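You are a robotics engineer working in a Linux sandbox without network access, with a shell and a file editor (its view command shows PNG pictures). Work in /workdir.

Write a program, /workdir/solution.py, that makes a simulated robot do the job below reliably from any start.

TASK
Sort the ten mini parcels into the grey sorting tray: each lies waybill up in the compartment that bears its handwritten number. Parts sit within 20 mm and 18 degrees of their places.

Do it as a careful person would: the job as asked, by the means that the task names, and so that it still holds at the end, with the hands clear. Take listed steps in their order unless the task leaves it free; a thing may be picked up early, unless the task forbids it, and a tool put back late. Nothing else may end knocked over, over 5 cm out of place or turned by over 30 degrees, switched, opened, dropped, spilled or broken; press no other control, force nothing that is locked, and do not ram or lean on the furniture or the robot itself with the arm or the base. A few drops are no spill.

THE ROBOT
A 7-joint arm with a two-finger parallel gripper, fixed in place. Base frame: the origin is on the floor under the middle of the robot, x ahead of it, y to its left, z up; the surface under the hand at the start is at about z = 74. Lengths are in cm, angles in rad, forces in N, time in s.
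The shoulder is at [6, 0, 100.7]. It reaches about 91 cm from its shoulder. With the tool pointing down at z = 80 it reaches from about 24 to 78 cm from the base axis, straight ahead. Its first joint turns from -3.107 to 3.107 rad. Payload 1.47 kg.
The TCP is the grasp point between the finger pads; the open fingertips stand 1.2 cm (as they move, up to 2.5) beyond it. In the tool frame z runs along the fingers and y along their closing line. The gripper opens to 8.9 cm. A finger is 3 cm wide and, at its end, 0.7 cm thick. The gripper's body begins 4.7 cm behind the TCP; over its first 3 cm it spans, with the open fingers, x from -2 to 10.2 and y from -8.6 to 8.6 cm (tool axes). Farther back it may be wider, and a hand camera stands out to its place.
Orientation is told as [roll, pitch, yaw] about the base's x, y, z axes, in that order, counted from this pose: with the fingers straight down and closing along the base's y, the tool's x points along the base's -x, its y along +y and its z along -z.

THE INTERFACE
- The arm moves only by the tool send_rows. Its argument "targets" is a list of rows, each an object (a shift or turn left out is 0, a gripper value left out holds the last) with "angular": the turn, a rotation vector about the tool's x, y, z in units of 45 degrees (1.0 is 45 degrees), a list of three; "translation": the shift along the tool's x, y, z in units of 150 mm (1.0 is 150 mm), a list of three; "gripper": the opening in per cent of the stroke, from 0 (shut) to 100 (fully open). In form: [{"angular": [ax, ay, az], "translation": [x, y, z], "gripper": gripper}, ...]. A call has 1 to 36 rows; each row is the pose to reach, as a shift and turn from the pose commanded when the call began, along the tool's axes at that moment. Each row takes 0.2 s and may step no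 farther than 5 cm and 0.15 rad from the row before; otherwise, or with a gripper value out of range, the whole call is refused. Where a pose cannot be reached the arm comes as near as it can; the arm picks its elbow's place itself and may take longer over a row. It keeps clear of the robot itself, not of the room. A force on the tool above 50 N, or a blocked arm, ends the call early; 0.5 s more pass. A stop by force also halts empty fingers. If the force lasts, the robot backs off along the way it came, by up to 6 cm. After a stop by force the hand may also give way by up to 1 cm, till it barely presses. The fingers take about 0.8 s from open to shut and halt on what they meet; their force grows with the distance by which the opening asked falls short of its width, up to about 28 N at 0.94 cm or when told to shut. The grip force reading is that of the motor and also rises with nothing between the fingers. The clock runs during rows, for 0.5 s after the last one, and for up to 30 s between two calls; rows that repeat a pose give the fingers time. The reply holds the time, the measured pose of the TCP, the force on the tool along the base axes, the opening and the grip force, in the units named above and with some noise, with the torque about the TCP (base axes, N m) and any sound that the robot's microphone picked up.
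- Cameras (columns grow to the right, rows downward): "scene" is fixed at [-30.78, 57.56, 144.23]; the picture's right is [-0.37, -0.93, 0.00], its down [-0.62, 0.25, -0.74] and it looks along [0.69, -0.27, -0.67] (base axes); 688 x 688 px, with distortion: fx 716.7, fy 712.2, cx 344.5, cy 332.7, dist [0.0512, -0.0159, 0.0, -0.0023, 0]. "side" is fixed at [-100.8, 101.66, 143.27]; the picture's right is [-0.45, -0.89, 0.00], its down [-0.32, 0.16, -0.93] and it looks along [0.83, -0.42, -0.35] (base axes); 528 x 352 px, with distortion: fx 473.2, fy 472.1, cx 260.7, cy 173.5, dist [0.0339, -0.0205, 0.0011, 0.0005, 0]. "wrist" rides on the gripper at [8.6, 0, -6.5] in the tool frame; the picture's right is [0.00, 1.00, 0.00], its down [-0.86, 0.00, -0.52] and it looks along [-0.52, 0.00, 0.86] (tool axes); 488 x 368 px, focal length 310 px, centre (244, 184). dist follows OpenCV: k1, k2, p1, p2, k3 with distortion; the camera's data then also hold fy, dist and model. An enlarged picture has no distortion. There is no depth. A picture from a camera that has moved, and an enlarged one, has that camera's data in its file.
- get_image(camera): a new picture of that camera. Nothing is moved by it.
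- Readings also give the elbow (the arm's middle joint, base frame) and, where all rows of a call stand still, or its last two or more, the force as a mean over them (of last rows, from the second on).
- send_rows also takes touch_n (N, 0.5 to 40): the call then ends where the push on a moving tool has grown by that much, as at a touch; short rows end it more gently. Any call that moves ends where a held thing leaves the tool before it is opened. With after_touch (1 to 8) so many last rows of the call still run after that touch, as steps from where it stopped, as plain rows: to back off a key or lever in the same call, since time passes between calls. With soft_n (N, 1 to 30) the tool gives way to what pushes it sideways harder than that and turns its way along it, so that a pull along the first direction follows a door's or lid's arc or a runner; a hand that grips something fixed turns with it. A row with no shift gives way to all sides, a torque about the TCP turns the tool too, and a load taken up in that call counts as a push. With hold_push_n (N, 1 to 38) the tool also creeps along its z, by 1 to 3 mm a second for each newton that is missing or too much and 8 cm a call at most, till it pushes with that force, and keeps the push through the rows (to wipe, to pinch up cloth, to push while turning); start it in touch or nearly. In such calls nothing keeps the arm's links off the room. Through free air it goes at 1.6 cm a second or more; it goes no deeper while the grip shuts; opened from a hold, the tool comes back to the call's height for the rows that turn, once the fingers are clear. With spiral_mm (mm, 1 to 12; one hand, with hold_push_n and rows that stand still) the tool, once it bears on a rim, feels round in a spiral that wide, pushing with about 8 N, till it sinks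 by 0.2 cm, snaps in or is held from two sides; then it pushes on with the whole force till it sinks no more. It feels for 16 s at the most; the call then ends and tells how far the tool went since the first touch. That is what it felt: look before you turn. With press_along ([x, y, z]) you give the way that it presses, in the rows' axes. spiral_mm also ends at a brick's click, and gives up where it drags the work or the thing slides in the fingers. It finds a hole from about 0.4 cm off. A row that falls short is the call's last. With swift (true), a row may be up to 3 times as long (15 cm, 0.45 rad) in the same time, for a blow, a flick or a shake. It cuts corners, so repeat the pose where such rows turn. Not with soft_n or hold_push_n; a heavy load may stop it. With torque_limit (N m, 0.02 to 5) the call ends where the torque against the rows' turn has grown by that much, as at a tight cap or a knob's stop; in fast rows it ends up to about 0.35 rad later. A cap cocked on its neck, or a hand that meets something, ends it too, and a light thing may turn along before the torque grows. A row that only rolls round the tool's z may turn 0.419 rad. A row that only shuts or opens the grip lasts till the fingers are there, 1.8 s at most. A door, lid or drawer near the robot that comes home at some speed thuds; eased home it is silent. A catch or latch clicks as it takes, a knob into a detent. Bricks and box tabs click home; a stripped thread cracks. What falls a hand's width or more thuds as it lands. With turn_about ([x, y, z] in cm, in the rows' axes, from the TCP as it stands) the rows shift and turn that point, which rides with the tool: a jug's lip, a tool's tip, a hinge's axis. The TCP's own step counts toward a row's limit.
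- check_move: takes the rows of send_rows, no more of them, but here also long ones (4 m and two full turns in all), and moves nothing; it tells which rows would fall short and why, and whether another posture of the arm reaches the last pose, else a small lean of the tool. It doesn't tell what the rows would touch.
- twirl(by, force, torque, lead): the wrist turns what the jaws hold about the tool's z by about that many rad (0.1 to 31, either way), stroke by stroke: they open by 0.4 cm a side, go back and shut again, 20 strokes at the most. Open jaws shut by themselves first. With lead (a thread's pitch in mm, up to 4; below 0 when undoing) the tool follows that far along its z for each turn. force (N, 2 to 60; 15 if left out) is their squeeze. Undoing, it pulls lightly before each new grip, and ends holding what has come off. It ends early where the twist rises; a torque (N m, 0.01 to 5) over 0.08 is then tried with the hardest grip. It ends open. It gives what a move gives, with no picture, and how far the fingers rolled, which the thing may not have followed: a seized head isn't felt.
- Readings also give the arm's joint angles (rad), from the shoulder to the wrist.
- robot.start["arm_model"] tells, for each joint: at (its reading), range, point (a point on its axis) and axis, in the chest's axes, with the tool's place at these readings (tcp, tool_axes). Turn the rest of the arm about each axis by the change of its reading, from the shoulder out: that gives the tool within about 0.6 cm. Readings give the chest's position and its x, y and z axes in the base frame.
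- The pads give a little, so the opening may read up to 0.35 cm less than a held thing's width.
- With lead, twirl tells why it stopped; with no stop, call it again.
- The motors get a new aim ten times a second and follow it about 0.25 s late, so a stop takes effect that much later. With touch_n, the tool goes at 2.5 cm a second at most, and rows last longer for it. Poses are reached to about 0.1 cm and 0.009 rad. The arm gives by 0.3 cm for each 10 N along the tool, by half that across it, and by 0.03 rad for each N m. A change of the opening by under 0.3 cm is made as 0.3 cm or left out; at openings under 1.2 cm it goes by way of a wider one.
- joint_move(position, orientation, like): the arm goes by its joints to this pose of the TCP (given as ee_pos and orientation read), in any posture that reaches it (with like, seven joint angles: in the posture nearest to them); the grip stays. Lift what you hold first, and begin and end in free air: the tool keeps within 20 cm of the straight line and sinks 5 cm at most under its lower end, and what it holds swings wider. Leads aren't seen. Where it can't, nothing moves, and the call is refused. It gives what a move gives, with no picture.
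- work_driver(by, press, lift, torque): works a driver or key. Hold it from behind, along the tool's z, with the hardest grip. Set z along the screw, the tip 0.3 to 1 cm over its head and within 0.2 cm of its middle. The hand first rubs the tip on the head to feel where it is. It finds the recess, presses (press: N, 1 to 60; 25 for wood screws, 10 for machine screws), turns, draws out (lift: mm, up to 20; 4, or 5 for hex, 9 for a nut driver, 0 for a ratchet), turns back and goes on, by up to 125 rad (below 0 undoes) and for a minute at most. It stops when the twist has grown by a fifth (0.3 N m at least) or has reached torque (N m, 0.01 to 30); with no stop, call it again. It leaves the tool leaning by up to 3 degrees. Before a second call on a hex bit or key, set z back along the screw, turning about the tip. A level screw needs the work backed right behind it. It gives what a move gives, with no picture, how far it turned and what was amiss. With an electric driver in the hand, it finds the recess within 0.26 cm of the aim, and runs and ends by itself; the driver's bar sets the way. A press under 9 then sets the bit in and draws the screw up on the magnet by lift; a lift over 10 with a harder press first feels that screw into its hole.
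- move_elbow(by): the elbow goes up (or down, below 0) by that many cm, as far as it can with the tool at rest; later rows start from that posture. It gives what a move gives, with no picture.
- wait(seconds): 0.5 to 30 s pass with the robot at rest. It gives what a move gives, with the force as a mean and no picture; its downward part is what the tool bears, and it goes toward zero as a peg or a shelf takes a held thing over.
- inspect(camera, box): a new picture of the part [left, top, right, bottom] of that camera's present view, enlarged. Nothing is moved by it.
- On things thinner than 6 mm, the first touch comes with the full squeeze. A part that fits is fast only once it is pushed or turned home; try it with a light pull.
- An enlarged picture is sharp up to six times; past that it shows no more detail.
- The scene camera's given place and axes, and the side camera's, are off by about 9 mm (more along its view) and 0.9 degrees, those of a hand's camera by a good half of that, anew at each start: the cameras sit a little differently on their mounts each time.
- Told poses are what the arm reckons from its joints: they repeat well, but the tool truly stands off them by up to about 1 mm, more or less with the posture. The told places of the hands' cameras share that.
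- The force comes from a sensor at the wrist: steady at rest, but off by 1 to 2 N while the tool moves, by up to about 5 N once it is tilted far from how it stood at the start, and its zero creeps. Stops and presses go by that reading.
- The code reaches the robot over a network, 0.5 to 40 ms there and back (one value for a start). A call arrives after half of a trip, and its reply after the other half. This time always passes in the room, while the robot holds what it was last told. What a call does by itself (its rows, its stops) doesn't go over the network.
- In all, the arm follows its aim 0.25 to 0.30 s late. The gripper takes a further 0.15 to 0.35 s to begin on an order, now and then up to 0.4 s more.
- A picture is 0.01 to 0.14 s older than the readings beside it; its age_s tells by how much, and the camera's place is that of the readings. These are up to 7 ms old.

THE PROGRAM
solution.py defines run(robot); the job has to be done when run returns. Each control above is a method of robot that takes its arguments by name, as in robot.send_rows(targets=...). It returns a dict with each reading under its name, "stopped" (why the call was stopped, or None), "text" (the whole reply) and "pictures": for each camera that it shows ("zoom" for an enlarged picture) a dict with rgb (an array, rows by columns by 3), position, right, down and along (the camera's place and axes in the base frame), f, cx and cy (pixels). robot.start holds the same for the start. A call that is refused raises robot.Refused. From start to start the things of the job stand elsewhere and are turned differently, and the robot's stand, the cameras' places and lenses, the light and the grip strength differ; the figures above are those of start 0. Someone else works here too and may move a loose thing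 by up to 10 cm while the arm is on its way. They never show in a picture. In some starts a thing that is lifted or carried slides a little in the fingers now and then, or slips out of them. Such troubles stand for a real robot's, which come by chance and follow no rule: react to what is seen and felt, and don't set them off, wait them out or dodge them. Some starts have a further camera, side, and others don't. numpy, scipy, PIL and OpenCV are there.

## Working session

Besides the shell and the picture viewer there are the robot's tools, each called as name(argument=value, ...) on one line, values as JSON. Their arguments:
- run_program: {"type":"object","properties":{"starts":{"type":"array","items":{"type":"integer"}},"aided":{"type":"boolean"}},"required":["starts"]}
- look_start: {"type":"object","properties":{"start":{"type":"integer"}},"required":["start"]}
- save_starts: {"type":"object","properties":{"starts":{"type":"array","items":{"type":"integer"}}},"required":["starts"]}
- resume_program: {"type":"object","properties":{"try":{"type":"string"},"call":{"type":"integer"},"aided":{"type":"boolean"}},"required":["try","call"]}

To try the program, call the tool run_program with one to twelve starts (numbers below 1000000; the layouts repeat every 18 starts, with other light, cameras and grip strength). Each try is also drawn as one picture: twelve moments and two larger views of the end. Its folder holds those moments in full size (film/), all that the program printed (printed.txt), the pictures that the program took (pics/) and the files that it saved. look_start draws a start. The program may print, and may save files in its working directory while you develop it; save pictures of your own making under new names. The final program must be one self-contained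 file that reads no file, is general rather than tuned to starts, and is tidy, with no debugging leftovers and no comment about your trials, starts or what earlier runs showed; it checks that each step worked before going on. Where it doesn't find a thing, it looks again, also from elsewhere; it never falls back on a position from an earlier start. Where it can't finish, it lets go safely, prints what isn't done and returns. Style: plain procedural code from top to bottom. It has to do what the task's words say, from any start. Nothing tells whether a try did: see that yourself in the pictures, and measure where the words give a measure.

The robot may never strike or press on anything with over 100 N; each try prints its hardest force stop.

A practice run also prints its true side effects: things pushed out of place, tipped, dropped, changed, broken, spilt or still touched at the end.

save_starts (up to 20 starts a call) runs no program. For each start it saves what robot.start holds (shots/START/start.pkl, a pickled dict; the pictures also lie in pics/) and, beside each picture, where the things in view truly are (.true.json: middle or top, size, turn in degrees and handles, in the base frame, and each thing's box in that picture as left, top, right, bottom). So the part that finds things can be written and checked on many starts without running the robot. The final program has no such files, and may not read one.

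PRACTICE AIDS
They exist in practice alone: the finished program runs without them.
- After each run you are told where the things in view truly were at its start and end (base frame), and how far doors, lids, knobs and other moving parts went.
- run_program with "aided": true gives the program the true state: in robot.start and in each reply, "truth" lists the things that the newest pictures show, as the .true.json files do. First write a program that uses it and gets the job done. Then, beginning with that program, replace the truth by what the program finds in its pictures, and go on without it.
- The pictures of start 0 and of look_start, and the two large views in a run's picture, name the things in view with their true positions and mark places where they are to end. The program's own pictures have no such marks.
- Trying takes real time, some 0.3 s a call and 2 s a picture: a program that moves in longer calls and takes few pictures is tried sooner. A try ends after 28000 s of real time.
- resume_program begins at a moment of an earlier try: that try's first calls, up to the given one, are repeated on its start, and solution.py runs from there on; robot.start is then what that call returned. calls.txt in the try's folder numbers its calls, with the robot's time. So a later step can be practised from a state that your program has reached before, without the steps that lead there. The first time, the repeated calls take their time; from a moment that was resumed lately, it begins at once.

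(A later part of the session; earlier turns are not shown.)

View /workdir/viz/a.png

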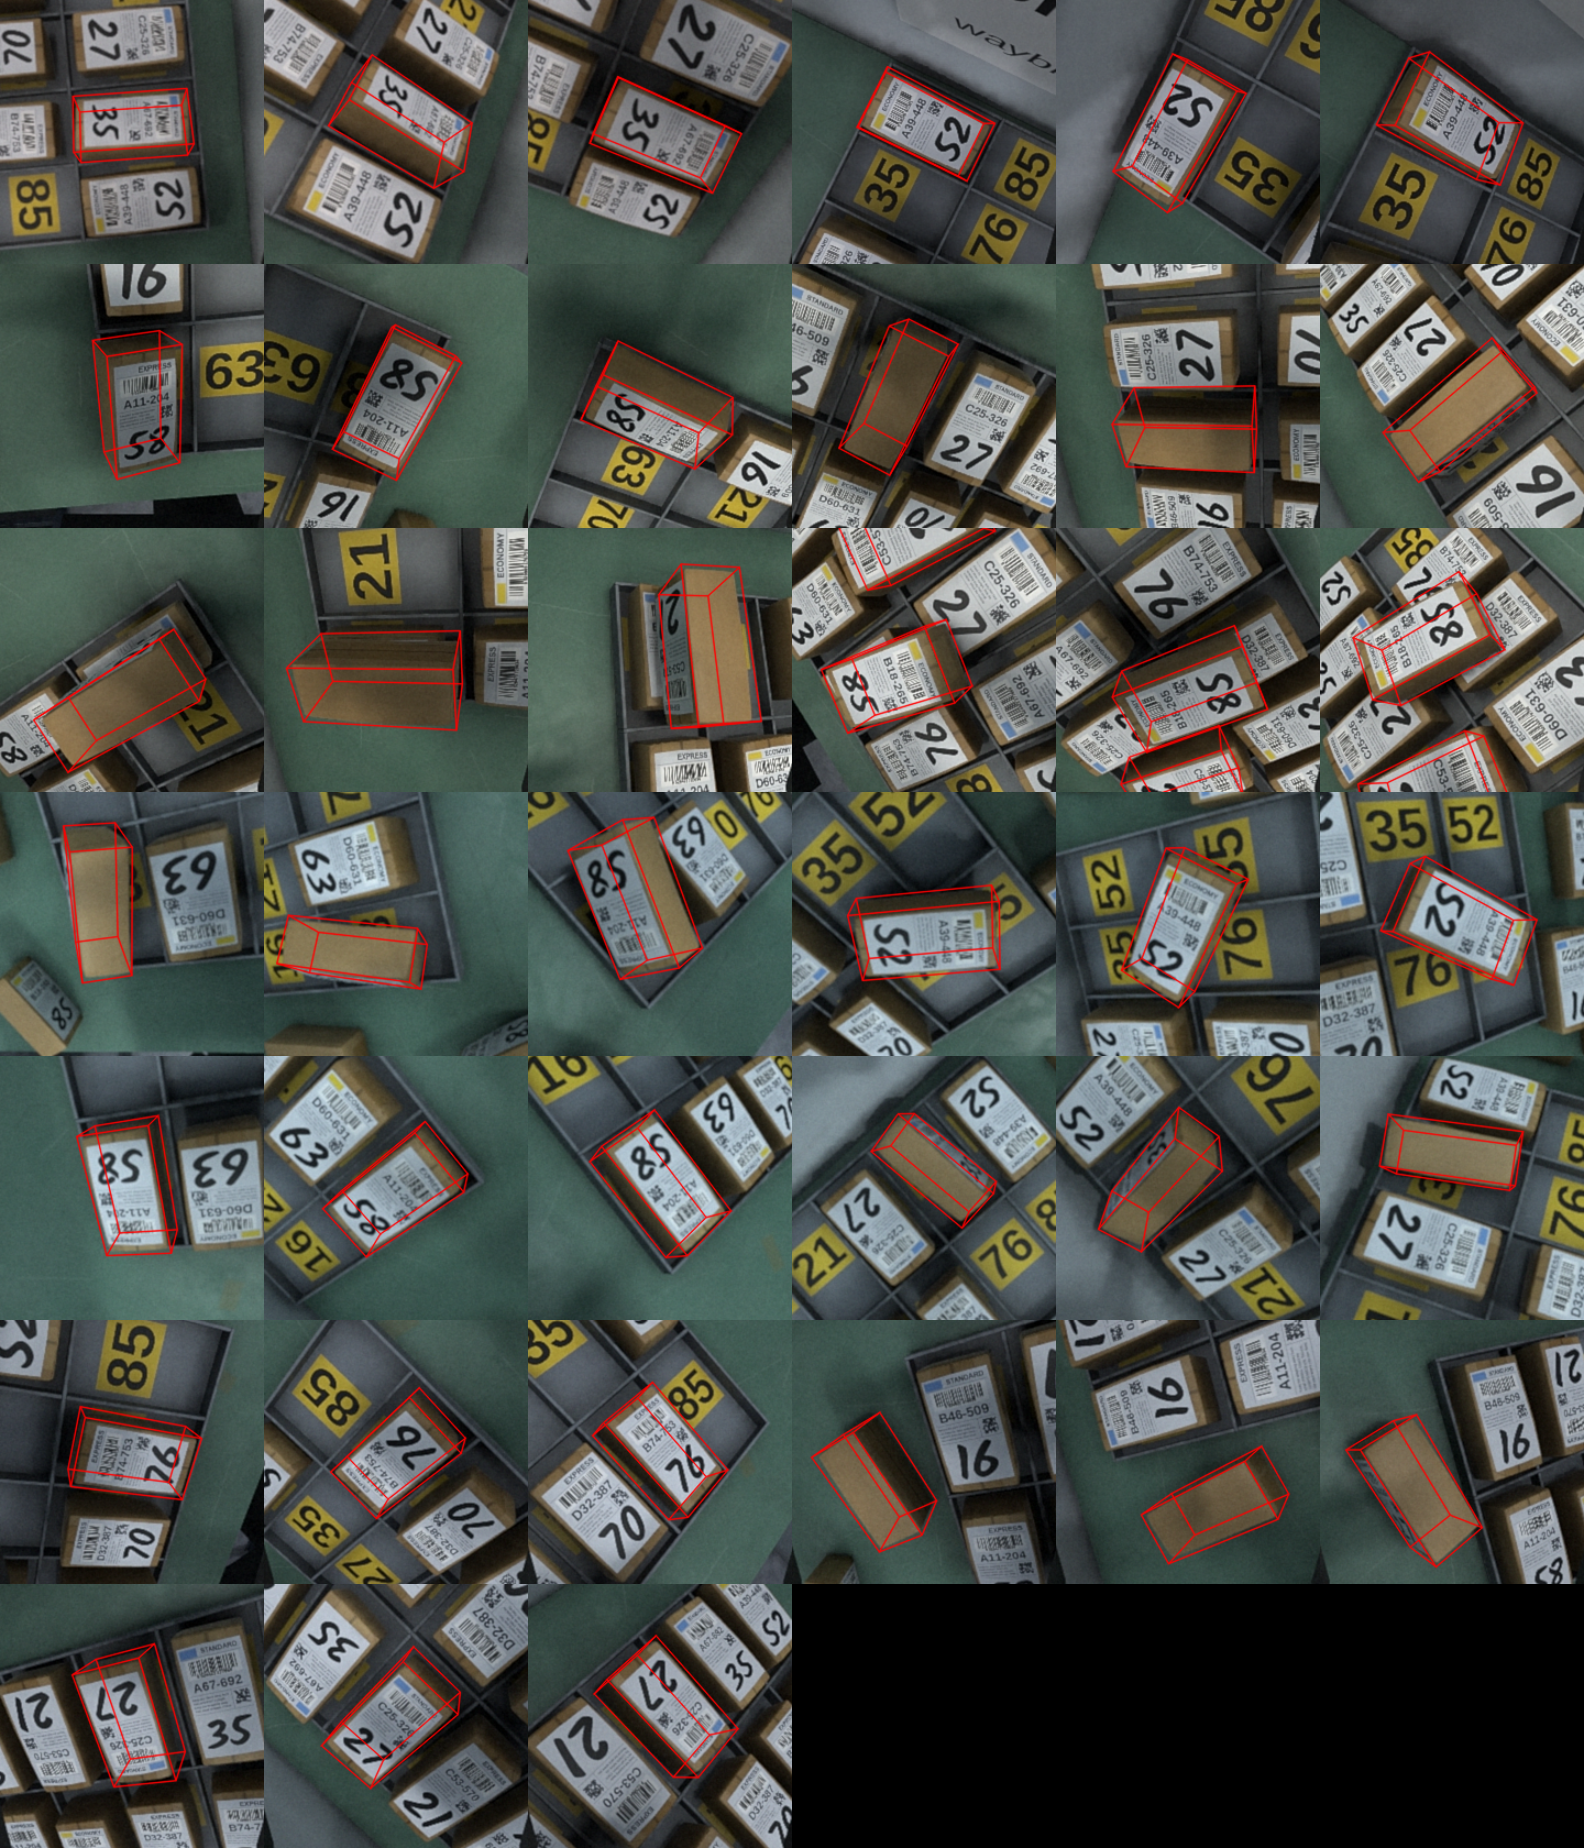

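```bash
cd /workdir; ls runs | tr '\n' ' '; echo; for d in runs/012_start{0,1,5,8}*; do echo $d; grep -B10 -A10 "INSPECT" $d/log.txt | tail -21 | cut -c1-170; done; grep -h "follow stopped" runs/01[25]*/log.txt | sed 's/.*follow stopped//' | cut -c1-90 | sed 's/[0-9.]\+/N/g' | sort | uniq -c
```

```text
002_start0 003_start0 004_start14 005_start14 006_start0 006_start1 006_start12 006_start14 006_start2 006_start6 007_start14 007_start2 008_start14 009_start0 009_start1 009_start2 009_start3 009_start4 009_start5 010_start3 011_start3 012_start10 012_start11 012_start12 012_start13 012_start15 012_start16 012_start17 012_start3 012_start6 012_start7 012_start8 012_start9 013_start7 014_start7 015_start10 015_start13 015_start15 015_start2 015_start4 015_start7 
runs/012_start0*
runs/012_start10
[  828 c521]   refit 3 views good 120 share 0.75 moved 0.23 0.10 [10.68  5.65  3.28]
[  828 c521]   refit 3 views good 161 share 0.74 moved 0.28 0.07 [8.87 5.48 4.75]
[  828 c521]   refit 3 views good 134 share 0.88 moved 0.29 0.02 [10.19  5.49  3.73]
[  828 c521]   refit 3 views good 184 share 0.86 moved 0.33 0.03 [9.8  5.35 3.77]
[  828 c521]   refit 3 views good 212 share 0.67 moved 0.57 0.08 [9.57 5.17 4.58]
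[  828 c521]   refit 3 views good 243 share 0.82 moved 0.18 0.05 [10.42  5.16  4.28]
[  828 c521]   refit 3 views good 209 share 0.87 moved 0.21 0.02 [9.37 5.49 3.33]
[  828 c521]   refit 3 views good 174 share 0.74 moved 0.18 0.01 [8.6  4.99 4.31]
[  828 c521]   refit 3 views good 186 share 0.79 moved 0.22 0.03 [10.03  4.93  3.94]
[  828 c521]   refit 3 views good 129 share 0.87 moved 0.18 0.04 [8.92 4.88 3.53]
[  828 c521] INSPECT True
[  828 c521]     #52 tb(12.8,9.2) z1.82 up[-0.01 -0.08  1.  ] size[10.68  5.65  3.28] [0.24 0.62 1.52]
[  828 c521]     #63 tb(-9.2,-2.4) z2.70 up[-0.01  0.04  1.  ] size[8.87 5.48 4.75] [-0.39  0.07  2.4 ]
[  828 c521]     #58 tb(-16.5,-2.6) z2.34 up[0.04 0.   1.  ] size[10.19  5.49  3.73] [-0.38 -0.02  2.04]
[  828 c521]     #16 tb(-16.6,9.2) z2.02 up[ 0.02 -0.01  1.  ] size[9.8  5.35 3.77] [-0.26  0.11  1.72]
[  828 c521]     #27 tb(-2.3,9.8) z2.29 up[-0.03 -0.04  1.  ] size[9.57 5.17 4.58] [-0.62 -0.06  1.99]
[  828 c521]     #21 tb(-9.5,9.3) z2.43 up[-0.01 -0.02  1.  ] size[10.42  5.16  4.28] [-0.24 -0.01  2.13]
[  828 c521]     #76 tb(5.1,-2.3) z2.04 up[ 0. -0.  1.] size[9.37 5.49 3.33] [-0.24 -0.07  1.74]
[  828 c521]     #70 tb(-2.0,-2.4) z2.41 up[0.04 0.04 1.  ] size[8.6  4.99 4.31] [-0.31  0.03  2.11]
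[  828 c521]     #35 tb(5.0,9.2) z2.24 up[-0. -0.  1.] size[10.03  4.93  3.94] [0.14 0.06 1.94]
[  828 c521]     #85 tb(12.4,-2.2) z2.20 up[-0.01 -0.03  1.  ] size[8.92 4.88 3.53] [-0.27  0.09  1.9 ]
runs/012_start11
[  834 c528]   refit 3 views good 154 share 0.90 moved 0.04 0.01 [10.24  5.54  3.73]
[  834 c528]   refit 3 views good 158 share 0.75 moved 0.20 0.03 [10.8   5.77  3.06]
[  834 c528]   refit 3 views good 150 share 0.80 moved 0.20 0.03 [9.87 5.39 3.69]
[  834 c528]   refit 3 views good 252 share 0.88 moved 0.19 0.02 [10.45  5.23  4.2 ]
[  834 c528]   refit 3 views good 140 share 0.72 moved 0.26 0.04 [8.89 5.47 4.75]
[  834 c528]   refit 3 views good 178 share 0.82 moved 0.26 0.02 [8.7  5.22 3.99]
[  834 c528]   refit 3 views good 150 share 0.78 moved 0.12 0.06 [9.36 5.33 3.25]
[  834 c528]   refit 3 views good 251 share 0.80 moved 0.22 0.07 [9.61 5.2  4.53]
[  834 c528]   refit 3 views good 123 share 0.90 moved 0.30 0.03 [8.95 4.91 3.55]
[  834 c528]   refit 3 views good 182 share 0.76 moved 0.18 0.05 [10.06  5.01  3.83]
[  834 c528] INSPECT True
[  834 c528]     #58 tb(-15.3,-7.3) z2.28 up[ 0.   -0.01  1.  ] size[10.24  5.54  3.73] [ 0.15 -0.18  1.98]
[  834 c528]     #52 tb(12.9,6.5) z1.97 up[-0.05  0.02  1.  ] size[10.8   5.77  3.06] [-0.11 -0.03  1.67]
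[  834 c528]     #16 tb(-15.9,4.9) z2.08 up[ 0.01 -0.01  1.  ] size[9.87 5.39 3.69] [-0.07 -0.11  1.78]
[  834 c528]     #21 tb(-8.8,5.1) z2.60 up[ 0.02 -0.02  1.  ] size[10.45  5.23  4.2 ] [ 0.07 -0.17  2.3 ]
[  834 c528]     #63 tb(-7.8,-6.8) z2.73 up[-0.02 -0.01  1.  ] size[8.89 5.47 4.75] [0.13 0.11 2.43]
[  834 c528]     #70 tb(-0.9,-6.0) z2.57 up[-0.01 -0.03  1.  ] size[8.7  5.22 3.99] [-0.28 -0.1   2.27]
[  834 c528]     #76 tb(6.4,-6.0) z2.28 up[-0.02 -0.03  1.  ] size[9.36 5.33 3.25] [0.15 0.01 1.98]
[  834 c528]     #27 tb(-1.5,5.7) z2.62 up[0.04 0.01 1.  ] size[9.61 5.2  4.53] [-0.13 -0.09  2.32]
[  834 c528]     #85 tb(13.5,-5.4) z2.41 up[-0.01 -0.02  1.  ] size[8.95 4.91 3.55] [-0.05 -0.06  2.11]
[  834 c528]     #35 tb(5.6,6.0) z2.53 up[ 0. -0.  1.] size[10.06  5.01  3.83] [ 0.05 -0.17  2.23]
runs/012_start12
[  941 c606]   refit 3 views good 216 share 0.85 moved 0.53 0.05 [8.87 5.32 3.87]
[  941 c606]   refit 3 views good 172 share 0.81 moved 0.29 0.04 [8.95 5.64 4.53]
[  941 c606]   refit 3 views good 125 share 0.93 moved 0.20 0.02 [10.2   5.6   3.74]
[  941 c606]   refit 3 views good 213 share 0.86 moved 0.28 0.01 [10.43  5.28  4.07]
[  941 c606]   refit 3 views good 197 share 0.85 moved 0.50 0.05 [9.37 5.41 3.33]
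[  941 c606]   refit 3 views good 180 share 0.76 moved 0.12 0.04 [9.94 4.98 3.93]
[  942 c606]   refit 3 views good 123 share 0.84 moved 0.10 0.04 [9.08 5.   3.37]
[  942 c606]   refit 3 views good 185 share 0.85 moved 0.46 0.06 [9.9  5.38 3.69]
[  942 c606]   refit 3 views good 246 share 0.87 moved 0.18 0.01 [9.89 5.38 4.33]
[  942 c606]   refit 3 views good 132 share 0.80 moved 0.25 0.05 [10.53  5.36  3.73]
[  942 c606] INSPECT True
[  942 c606]     #70 tb(-0.3,-1.5) z2.53 up[ 0.02 -0.05  1.  ] size[8.87 5.32 3.87] [-0.21 -0.09  2.23]
[  942 c606]     #63 tb(-7.5,-1.4) z2.74 up[ 0.02 -0.05  1.  ] size[8.95 5.64 4.53] [-0.29 -0.15  2.44]
[  942 c606]     #58 tb(-14.7,-1.7) z2.30 up[-0.01 -0.02  1.  ] size[10.2   5.6   3.74] [ 0.04 -0.18  2.  ]
[  942 c606]     #21 tb(-7.5,10.3) z2.57 up[-0.01  0.01  1.  ] size[10.43  5.28  4.07] [-0.03 -0.19  2.27]
[  942 c606]     #76 tb(6.8,-1.6) z2.11 up[ 0.03 -0.02  1.  ] size[9.37 5.41 3.33] [-0.15 -0.22  1.81]
[  942 c606]     #35 tb(7.0,10.2) z2.38 up[-0.01  0.    1.  ] size[9.94 4.98 3.93] [-0.03 -0.11  2.08]
[  942 c606]     #85 tb(14.1,-1.9) z2.11 up[ 0.04 -0.03  1.  ] size[9.08 5.   3.37] [ 0.17 -0.12  1.81]
[  942 c606]     #16 tb(-14.8,10.4) z1.91 up[0.03 0.01 1.  ] size[9.9  5.38 3.69] [-0.07 -0.28  1.61]
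[  942 c606]     #27 tb(-0.2,10.2) z2.62 up[-0.02  0.    1.  ] size[9.89 5.38 4.33] [ 0.06 -0.1   2.32]
[  942 c606]     #52 tb(14.1,10.0) z2.13 up[ 0.05 -0.05  1.  ] size[10.53  5.36  3.73] [ 0.12 -0.17  1.83]
runs/012_start13
runs/012_start15
[  864 c551]   refit 3 views good 161 share 0.88 moved 0.05 0.02 [10.24  5.57  3.81]
[  864 c551]   refit 3 views good 140 share 0.66 moved 0.13 0.04 [8.94 5.52 4.67]
[  864 c551]   refit 3 views good 158 share 0.78 moved 0.18 0.02 [10.76  5.69  3.14]
[  864 c551]   refit 3 views good 261 share 0.82 moved 0.40 0.06 [9.72 5.32 4.46]
[  864 c551]   refit 3 views good 246 share 0.90 moved 0.21 0.04 [10.46  5.24  4.2 ]
[  864 c551]   refit 3 views good 153 share 0.82 moved 0.36 0.02 [9.42 5.51 3.28]
[  864 c551]   refit 3 views good 148 share 0.84 moved 0.24 0.05 [9.89 5.45 3.64]
[  864 c551]   refit 3 views good 185 share 0.78 moved 0.27 0.08 [10.11  5.02  3.9 ]
[  864 c551]   refit 3 views good 116 share 0.89 moved 0.37 0.06 [9.01 5.   3.45]
[  864 c551]   refit 3 views good 200 share 0.83 moved 0.42 0.03 [8.86 5.31 3.96]
[  864 c551] INSPECT True
[  864 c551]     #58 tb(-14.6,-5.6) z2.26 up[-0.    0.01  1.  ] size[10.24  5.57  3.81] [ 0.09 -0.32  1.96]
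[  864 c551]     #63 tb(-7.1,-5.5) z2.72 up[-0.03  0.02  1.  ] size[8.94 5.52 4.67] [ 0.13 -0.02  2.42]
[  864 c551]     #52 tb(14.4,7.4) z2.05 up[-0.01 -0.    1.  ] size[10.76  5.69  3.14] [-0.41  0.12  1.75]
[  864 c551]     #27 tb(-0.3,6.9) z2.63 up[0.02 0.03 1.  ] size[9.72 5.32 4.46] [-0.24 -0.15  2.33]
[  864 c551]     #21 tb(-7.4,6.6) z2.56 up[ 0.01 -0.01  1.  ] size[10.46  5.24  4.2 ] [-0.07 -0.05  2.26]
[  864 c551]     #76 tb(7.1,-5.2) z2.31 up[0.01 0.01 1.  ] size[9.42 5.51 3.28] [ 0.11 -0.2   2.01]
[  864 c551]     #16 tb(-14.7,6.6) z2.07 up[ 0.02 -0.03  1.  ] size[9.89 5.45 3.64] [-0.18 -0.1   1.77]
[  864 c551]     #35 tb(6.9,7.0) z2.53 up[ 0.01 -0.01  1.  ] size[10.11  5.02  3.9 ] [-0.19 -0.14  2.23]
[  864 c551]     #85 tb(14.5,-4.8) z2.47 up[-0.05 -0.04  1.  ] size[9.01 5.   3.45] [-0.11  0.03  2.17]
[  864 c551]     #70 tb(0.0,-5.0) z2.52 up[ 0.02 -0.    1.  ] size[8.86 5.31 3.96] [-0.24 -0.08  2.22]
runs/012_start16
[  875 c557]   refit 3 views good 152 share 0.92 moved 0.17 0.04 [10.2   5.5   3.76]
[  875 c557]   refit 3 views good 156 share 0.74 moved 0.08 0.02 [9.03 5.58 4.69]
[  875 c557]   refit 3 views good 248 share 0.78 moved 0.09 0.04 [9.61 5.2  4.54]
[  875 c557]   refit 3 views good 157 share 0.80 moved 0.30 0.04 [9.88 5.4  3.71]
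[  875 c557]   refit 3 views good 170 share 0.78 moved 0.04 0.02 [10.67  5.64  3.17]
[  875 c557]   refit 3 views good 197 share 0.91 moved 0.46 0.05 [9.37 5.44 3.3 ]
[  875 c557]   refit 3 views good 182 share 0.85 moved 0.28 0.05 [8.68 5.21 4.06]
[  875 c557]   refit 3 views good 267 share 0.93 moved 0.15 0.03 [10.45  5.2   4.21]
[  875 c557]   refit 3 views good 210 share 0.82 moved 0.07 0.01 [10.07  5.    3.91]
[  875 c557]   refit 3 views good 112 share 0.90 moved 0.22 0.05 [8.95 4.96 3.43]
[  875 c557] INSPECT True
[  875 c557]     #58 tb(-15.7,-1.4) z2.24 up[-0.04 -0.01  1.  ] size[10.2   5.5   3.76] [-0.16 -0.22  1.94]
[  875 c557]     #63 tb(-8.3,-1.6) z2.63 up[ 0.04 -0.    1.  ] size[9.03 5.58 4.69] [-0.   -0.03  2.33]
[  875 c557]     #27 tb(-1.0,10.0) z2.60 up[ 0.01 -0.03  1.  ] size[9.61 5.2  4.54] [0.17 0.05 2.3 ]
[  875 c557]     #16 tb(-15.5,10.3) z1.98 up[ 0.08 -0.01  1.  ] size[9.88 5.4  3.71] [ 0.05 -0.07  1.67]
[  875 c557]     #52 tb(13.4,10.0) z1.99 up[ 0.01 -0.02  1.  ] size[10.67  5.64  3.17] [ 0.07 -0.02  1.69]
[  875 c557]     #76 tb(6.2,-1.6) z2.20 up[0.03 0.04 1.  ] size[9.37 5.44 3.3 ] [-0.19  0.08  1.9 ]
[  875 c557]     #70 tb(-1.1,-1.4) z2.61 up[-0.   -0.04  1.  ] size[8.68 5.21 4.06] [-0.31  0.03  2.31]
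[  875 c557]     #21 tb(-8.2,10.5) z2.48 up[ 0.01 -0.01  1.  ] size[10.45  5.2   4.21] [-0.21 -0.04  2.18]
[  875 c557]     #35 tb(6.2,10.0) z2.46 up[ 0.01 -0.01  1.  ] size[10.07  5.    3.91] [ 0.13 -0.03  2.16]
[  875 c557]     #85 tb(13.3,-1.6) z2.41 up[0.02 0.03 1.  ] size[8.95 4.96 3.43] [-0.26 -0.01  2.11]
runs/012_start17
[  845 c542]   refit 3 views good 139 share 0.90 moved 0.24 0.03 [10.17  5.49  3.86]
[  845 c542]   refit 3 views good 191 share 0.82 moved 0.15 0.03 [10.75  5.62  3.19]
[  845 c542]   refit 3 views good 264 share 0.86 moved 0.21 0.05 [9.62 5.29 4.49]
[  845 c542]   refit 3 views good 201 share 0.81 moved 0.30 0.02 [10.48  5.27  4.16]
[  845 c542]   refit 3 views good 182 share 0.91 moved 0.11 0.01 [9.34 5.44 3.34]
[  845 c542]   refit 3 views good 190 share 0.87 moved 0.15 0.04 [8.88 5.45 4.74]
[  845 c542]   refit 3 views good 175 share 0.89 moved 0.25 0.03 [8.77 5.2  4.06]
[  845 c542]   refit 3 views good 232 share 0.83 moved 0.12 0.02 [10.03  5.04  3.85]
[  845 c542]   refit 3 views good 120 share 0.90 moved 0.10 0.03 [9.   4.98 3.44]
[  845 c542]   refit 3 views good 135 share 0.88 moved 0.20 0.03 [9.88 5.54 3.59]
[  845 c542] INSPECT True
[  845 c542]     #58 tb(-14.5,-3.5) z2.45 up[ 0.03 -0.02  1.  ] size[10.17  5.49  3.86] [ 0.05 -0.03  2.15]
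[  845 c542]     #52 tb(14.5,8.5) z1.99 up[-0.01 -0.06  1.  ] size[10.75  5.62  3.19] [-0.07  0.14  1.69]
[  845 c542]     #27 tb(-0.1,8.6) z2.60 up[0.   0.02 1.  ] size[9.62 5.29 4.49] [-0.19 -0.06  2.3 ]
[  845 c542]     #21 tb(-7.2,8.6) z2.63 up[ 0.02 -0.01  1.  ] size[10.48  5.27  4.16] [-0.18  0.03  2.33]
[  845 c542]     #76 tb(7.3,-3.5) z2.09 up[0.01 0.   1.  ] size[9.34 5.44 3.34] [-0.    0.12  1.79]
[  845 c542]     #63 tb(-7.3,-3.3) z2.76 up[-0.02 -0.03  1.  ] size[8.88 5.45 4.74] [-0.12 -0.09  2.46]
[  845 c542]     #70 tb(-0.0,-3.2) z2.45 up[0.   0.03 1.  ] size[8.77 5.2  4.06] [-0.22  0.02  2.15]
[  845 c542]     #35 tb(7.3,8.4) z2.32 up[-0.    0.01  1.  ] size[10.03  5.04  3.85] [0.06 0.09 2.02]
[  845 c542]     #85 tb(14.4,-3.4) z2.22 up[-0.   -0.03  1.  ] size[9.   4.98 3.44] [-0.12  0.08  1.92]
[  845 c542]     #16 tb(-14.5,8.7) z2.13 up[0.01 0.   1.  ] size[9.88 5.54 3.59] [-0.2  -0.05  1.83]
runs/012_start5*
runs/012_start8
[  988 c680]   refit 3 views good 204 share 0.86 moved 0.38 0.03 [9.39 5.5  3.44]
[  988 c680]   refit 3 views good 218 share 0.86 moved 0.26 0.05 [10.45  5.23  4.35]
[  988 c680]   refit 3 views good 227 share 0.74 moved 0.42 0.05 [8.91 5.34 4.12]
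[  988 c680]   refit 3 views good 207 share 0.85 moved 0.44 0.10 [9.7 5.3 4.6]
[  988 c680]   refit 3 views good 199 share 0.81 moved 0.06 0.03 [10.05  4.94  4.01]
[  988 c680]   refit 3 views good 114 share 0.85 moved 0.33 0.05 [9.02 4.88 3.68]
[  988 c680]   refit 3 views good 163 share 0.80 moved 0.42 0.04 [9.74 5.58 4.12]
[  988 c680]   refit 3 views good 119 share 0.89 moved 0.28 0.05 [10.18  5.5   3.98]
[  988 c680]   refit 3 views good 141 share 0.79 moved 0.25 0.04 [10.73  5.56  3.32]
[  988 c680]   refit 3 views good 143 share 0.66 moved 0.38 0.04 [8.84 5.75 4.8 ]
[  988 c680] INSPECT True
[  988 c680]     #76 tb(1.8,-7.0) z2.12 up[ 0.04 -0.02  1.  ] size[9.39 5.5  3.44] [-0.2  -0.13  1.82]
[  988 c680]     #21 tb(-12.3,5.3) z2.46 up[0.   0.04 1.  ] size[10.45  5.23  4.35] [-0.2  -0.2   2.16]
[  988 c680]     #70 tb(-5.2,-6.5) z2.44 up[0.   0.01 1.  ] size[8.91 5.34 4.12] [-0.56  0.02  2.14]
[  988 c680]     #27 tb(-5.1,5.2) z2.48 up[-0.02 -0.07  1.  ] size[9.7 5.3 4.6] [-0.31 -0.23  2.18]
[  988 c680]     #35 tb(2.2,4.7) z2.50 up[-0.01 -0.01  1.  ] size[10.05  4.94  4.01] [-0.03 -0.07  2.2 ]
[  988 c680]     #85 tb(9.2,-7.3) z2.37 up[0.02 0.   1.  ] size[9.02 4.88 3.68] [-0.17  0.04  2.07]
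[  988 c680]     #16 tb(-19.5,5.7) z1.84 up[ 0.04 -0.03  1.  ] size[9.74 5.58 4.12] [-0.46 -0.19  1.54]
[  988 c680]     #58 tb(-19.8,-6.9) z2.35 up[ 0.08 -0.02  1.  ] size[10.18  5.5   3.98] [ 0.24 -0.15  2.05]
[  988 c680]     #52 tb(9.5,4.5) z2.05 up[ 0.01 -0.02  1.  ] size[10.73  5.56  3.32] [-0.05 -0.04  1.75]
[  988 c680]     #63 tb(-12.4,-6.9) z2.58 up[ 0.03 -0.03  1.  ] size[8.84 5.75 4.8 ] [0.03 0.06 2.28]
     44  stopped in row N: the force on the tool changed by as much as was asked; the commanded p
      1  stopped in row N: the force on the tool changed by as much as was asked; the commanded po
      6  stopped in row N: the held thing left the tool; the commanded pose is now the measured o
     12  stopped in row N: the held thing left the tool; the commanded pose is now the measured ongrep: runs/012_start0*/log.txt: No such file or directory
grep: runs/012_start5*/log.txt: No such file or directory
```

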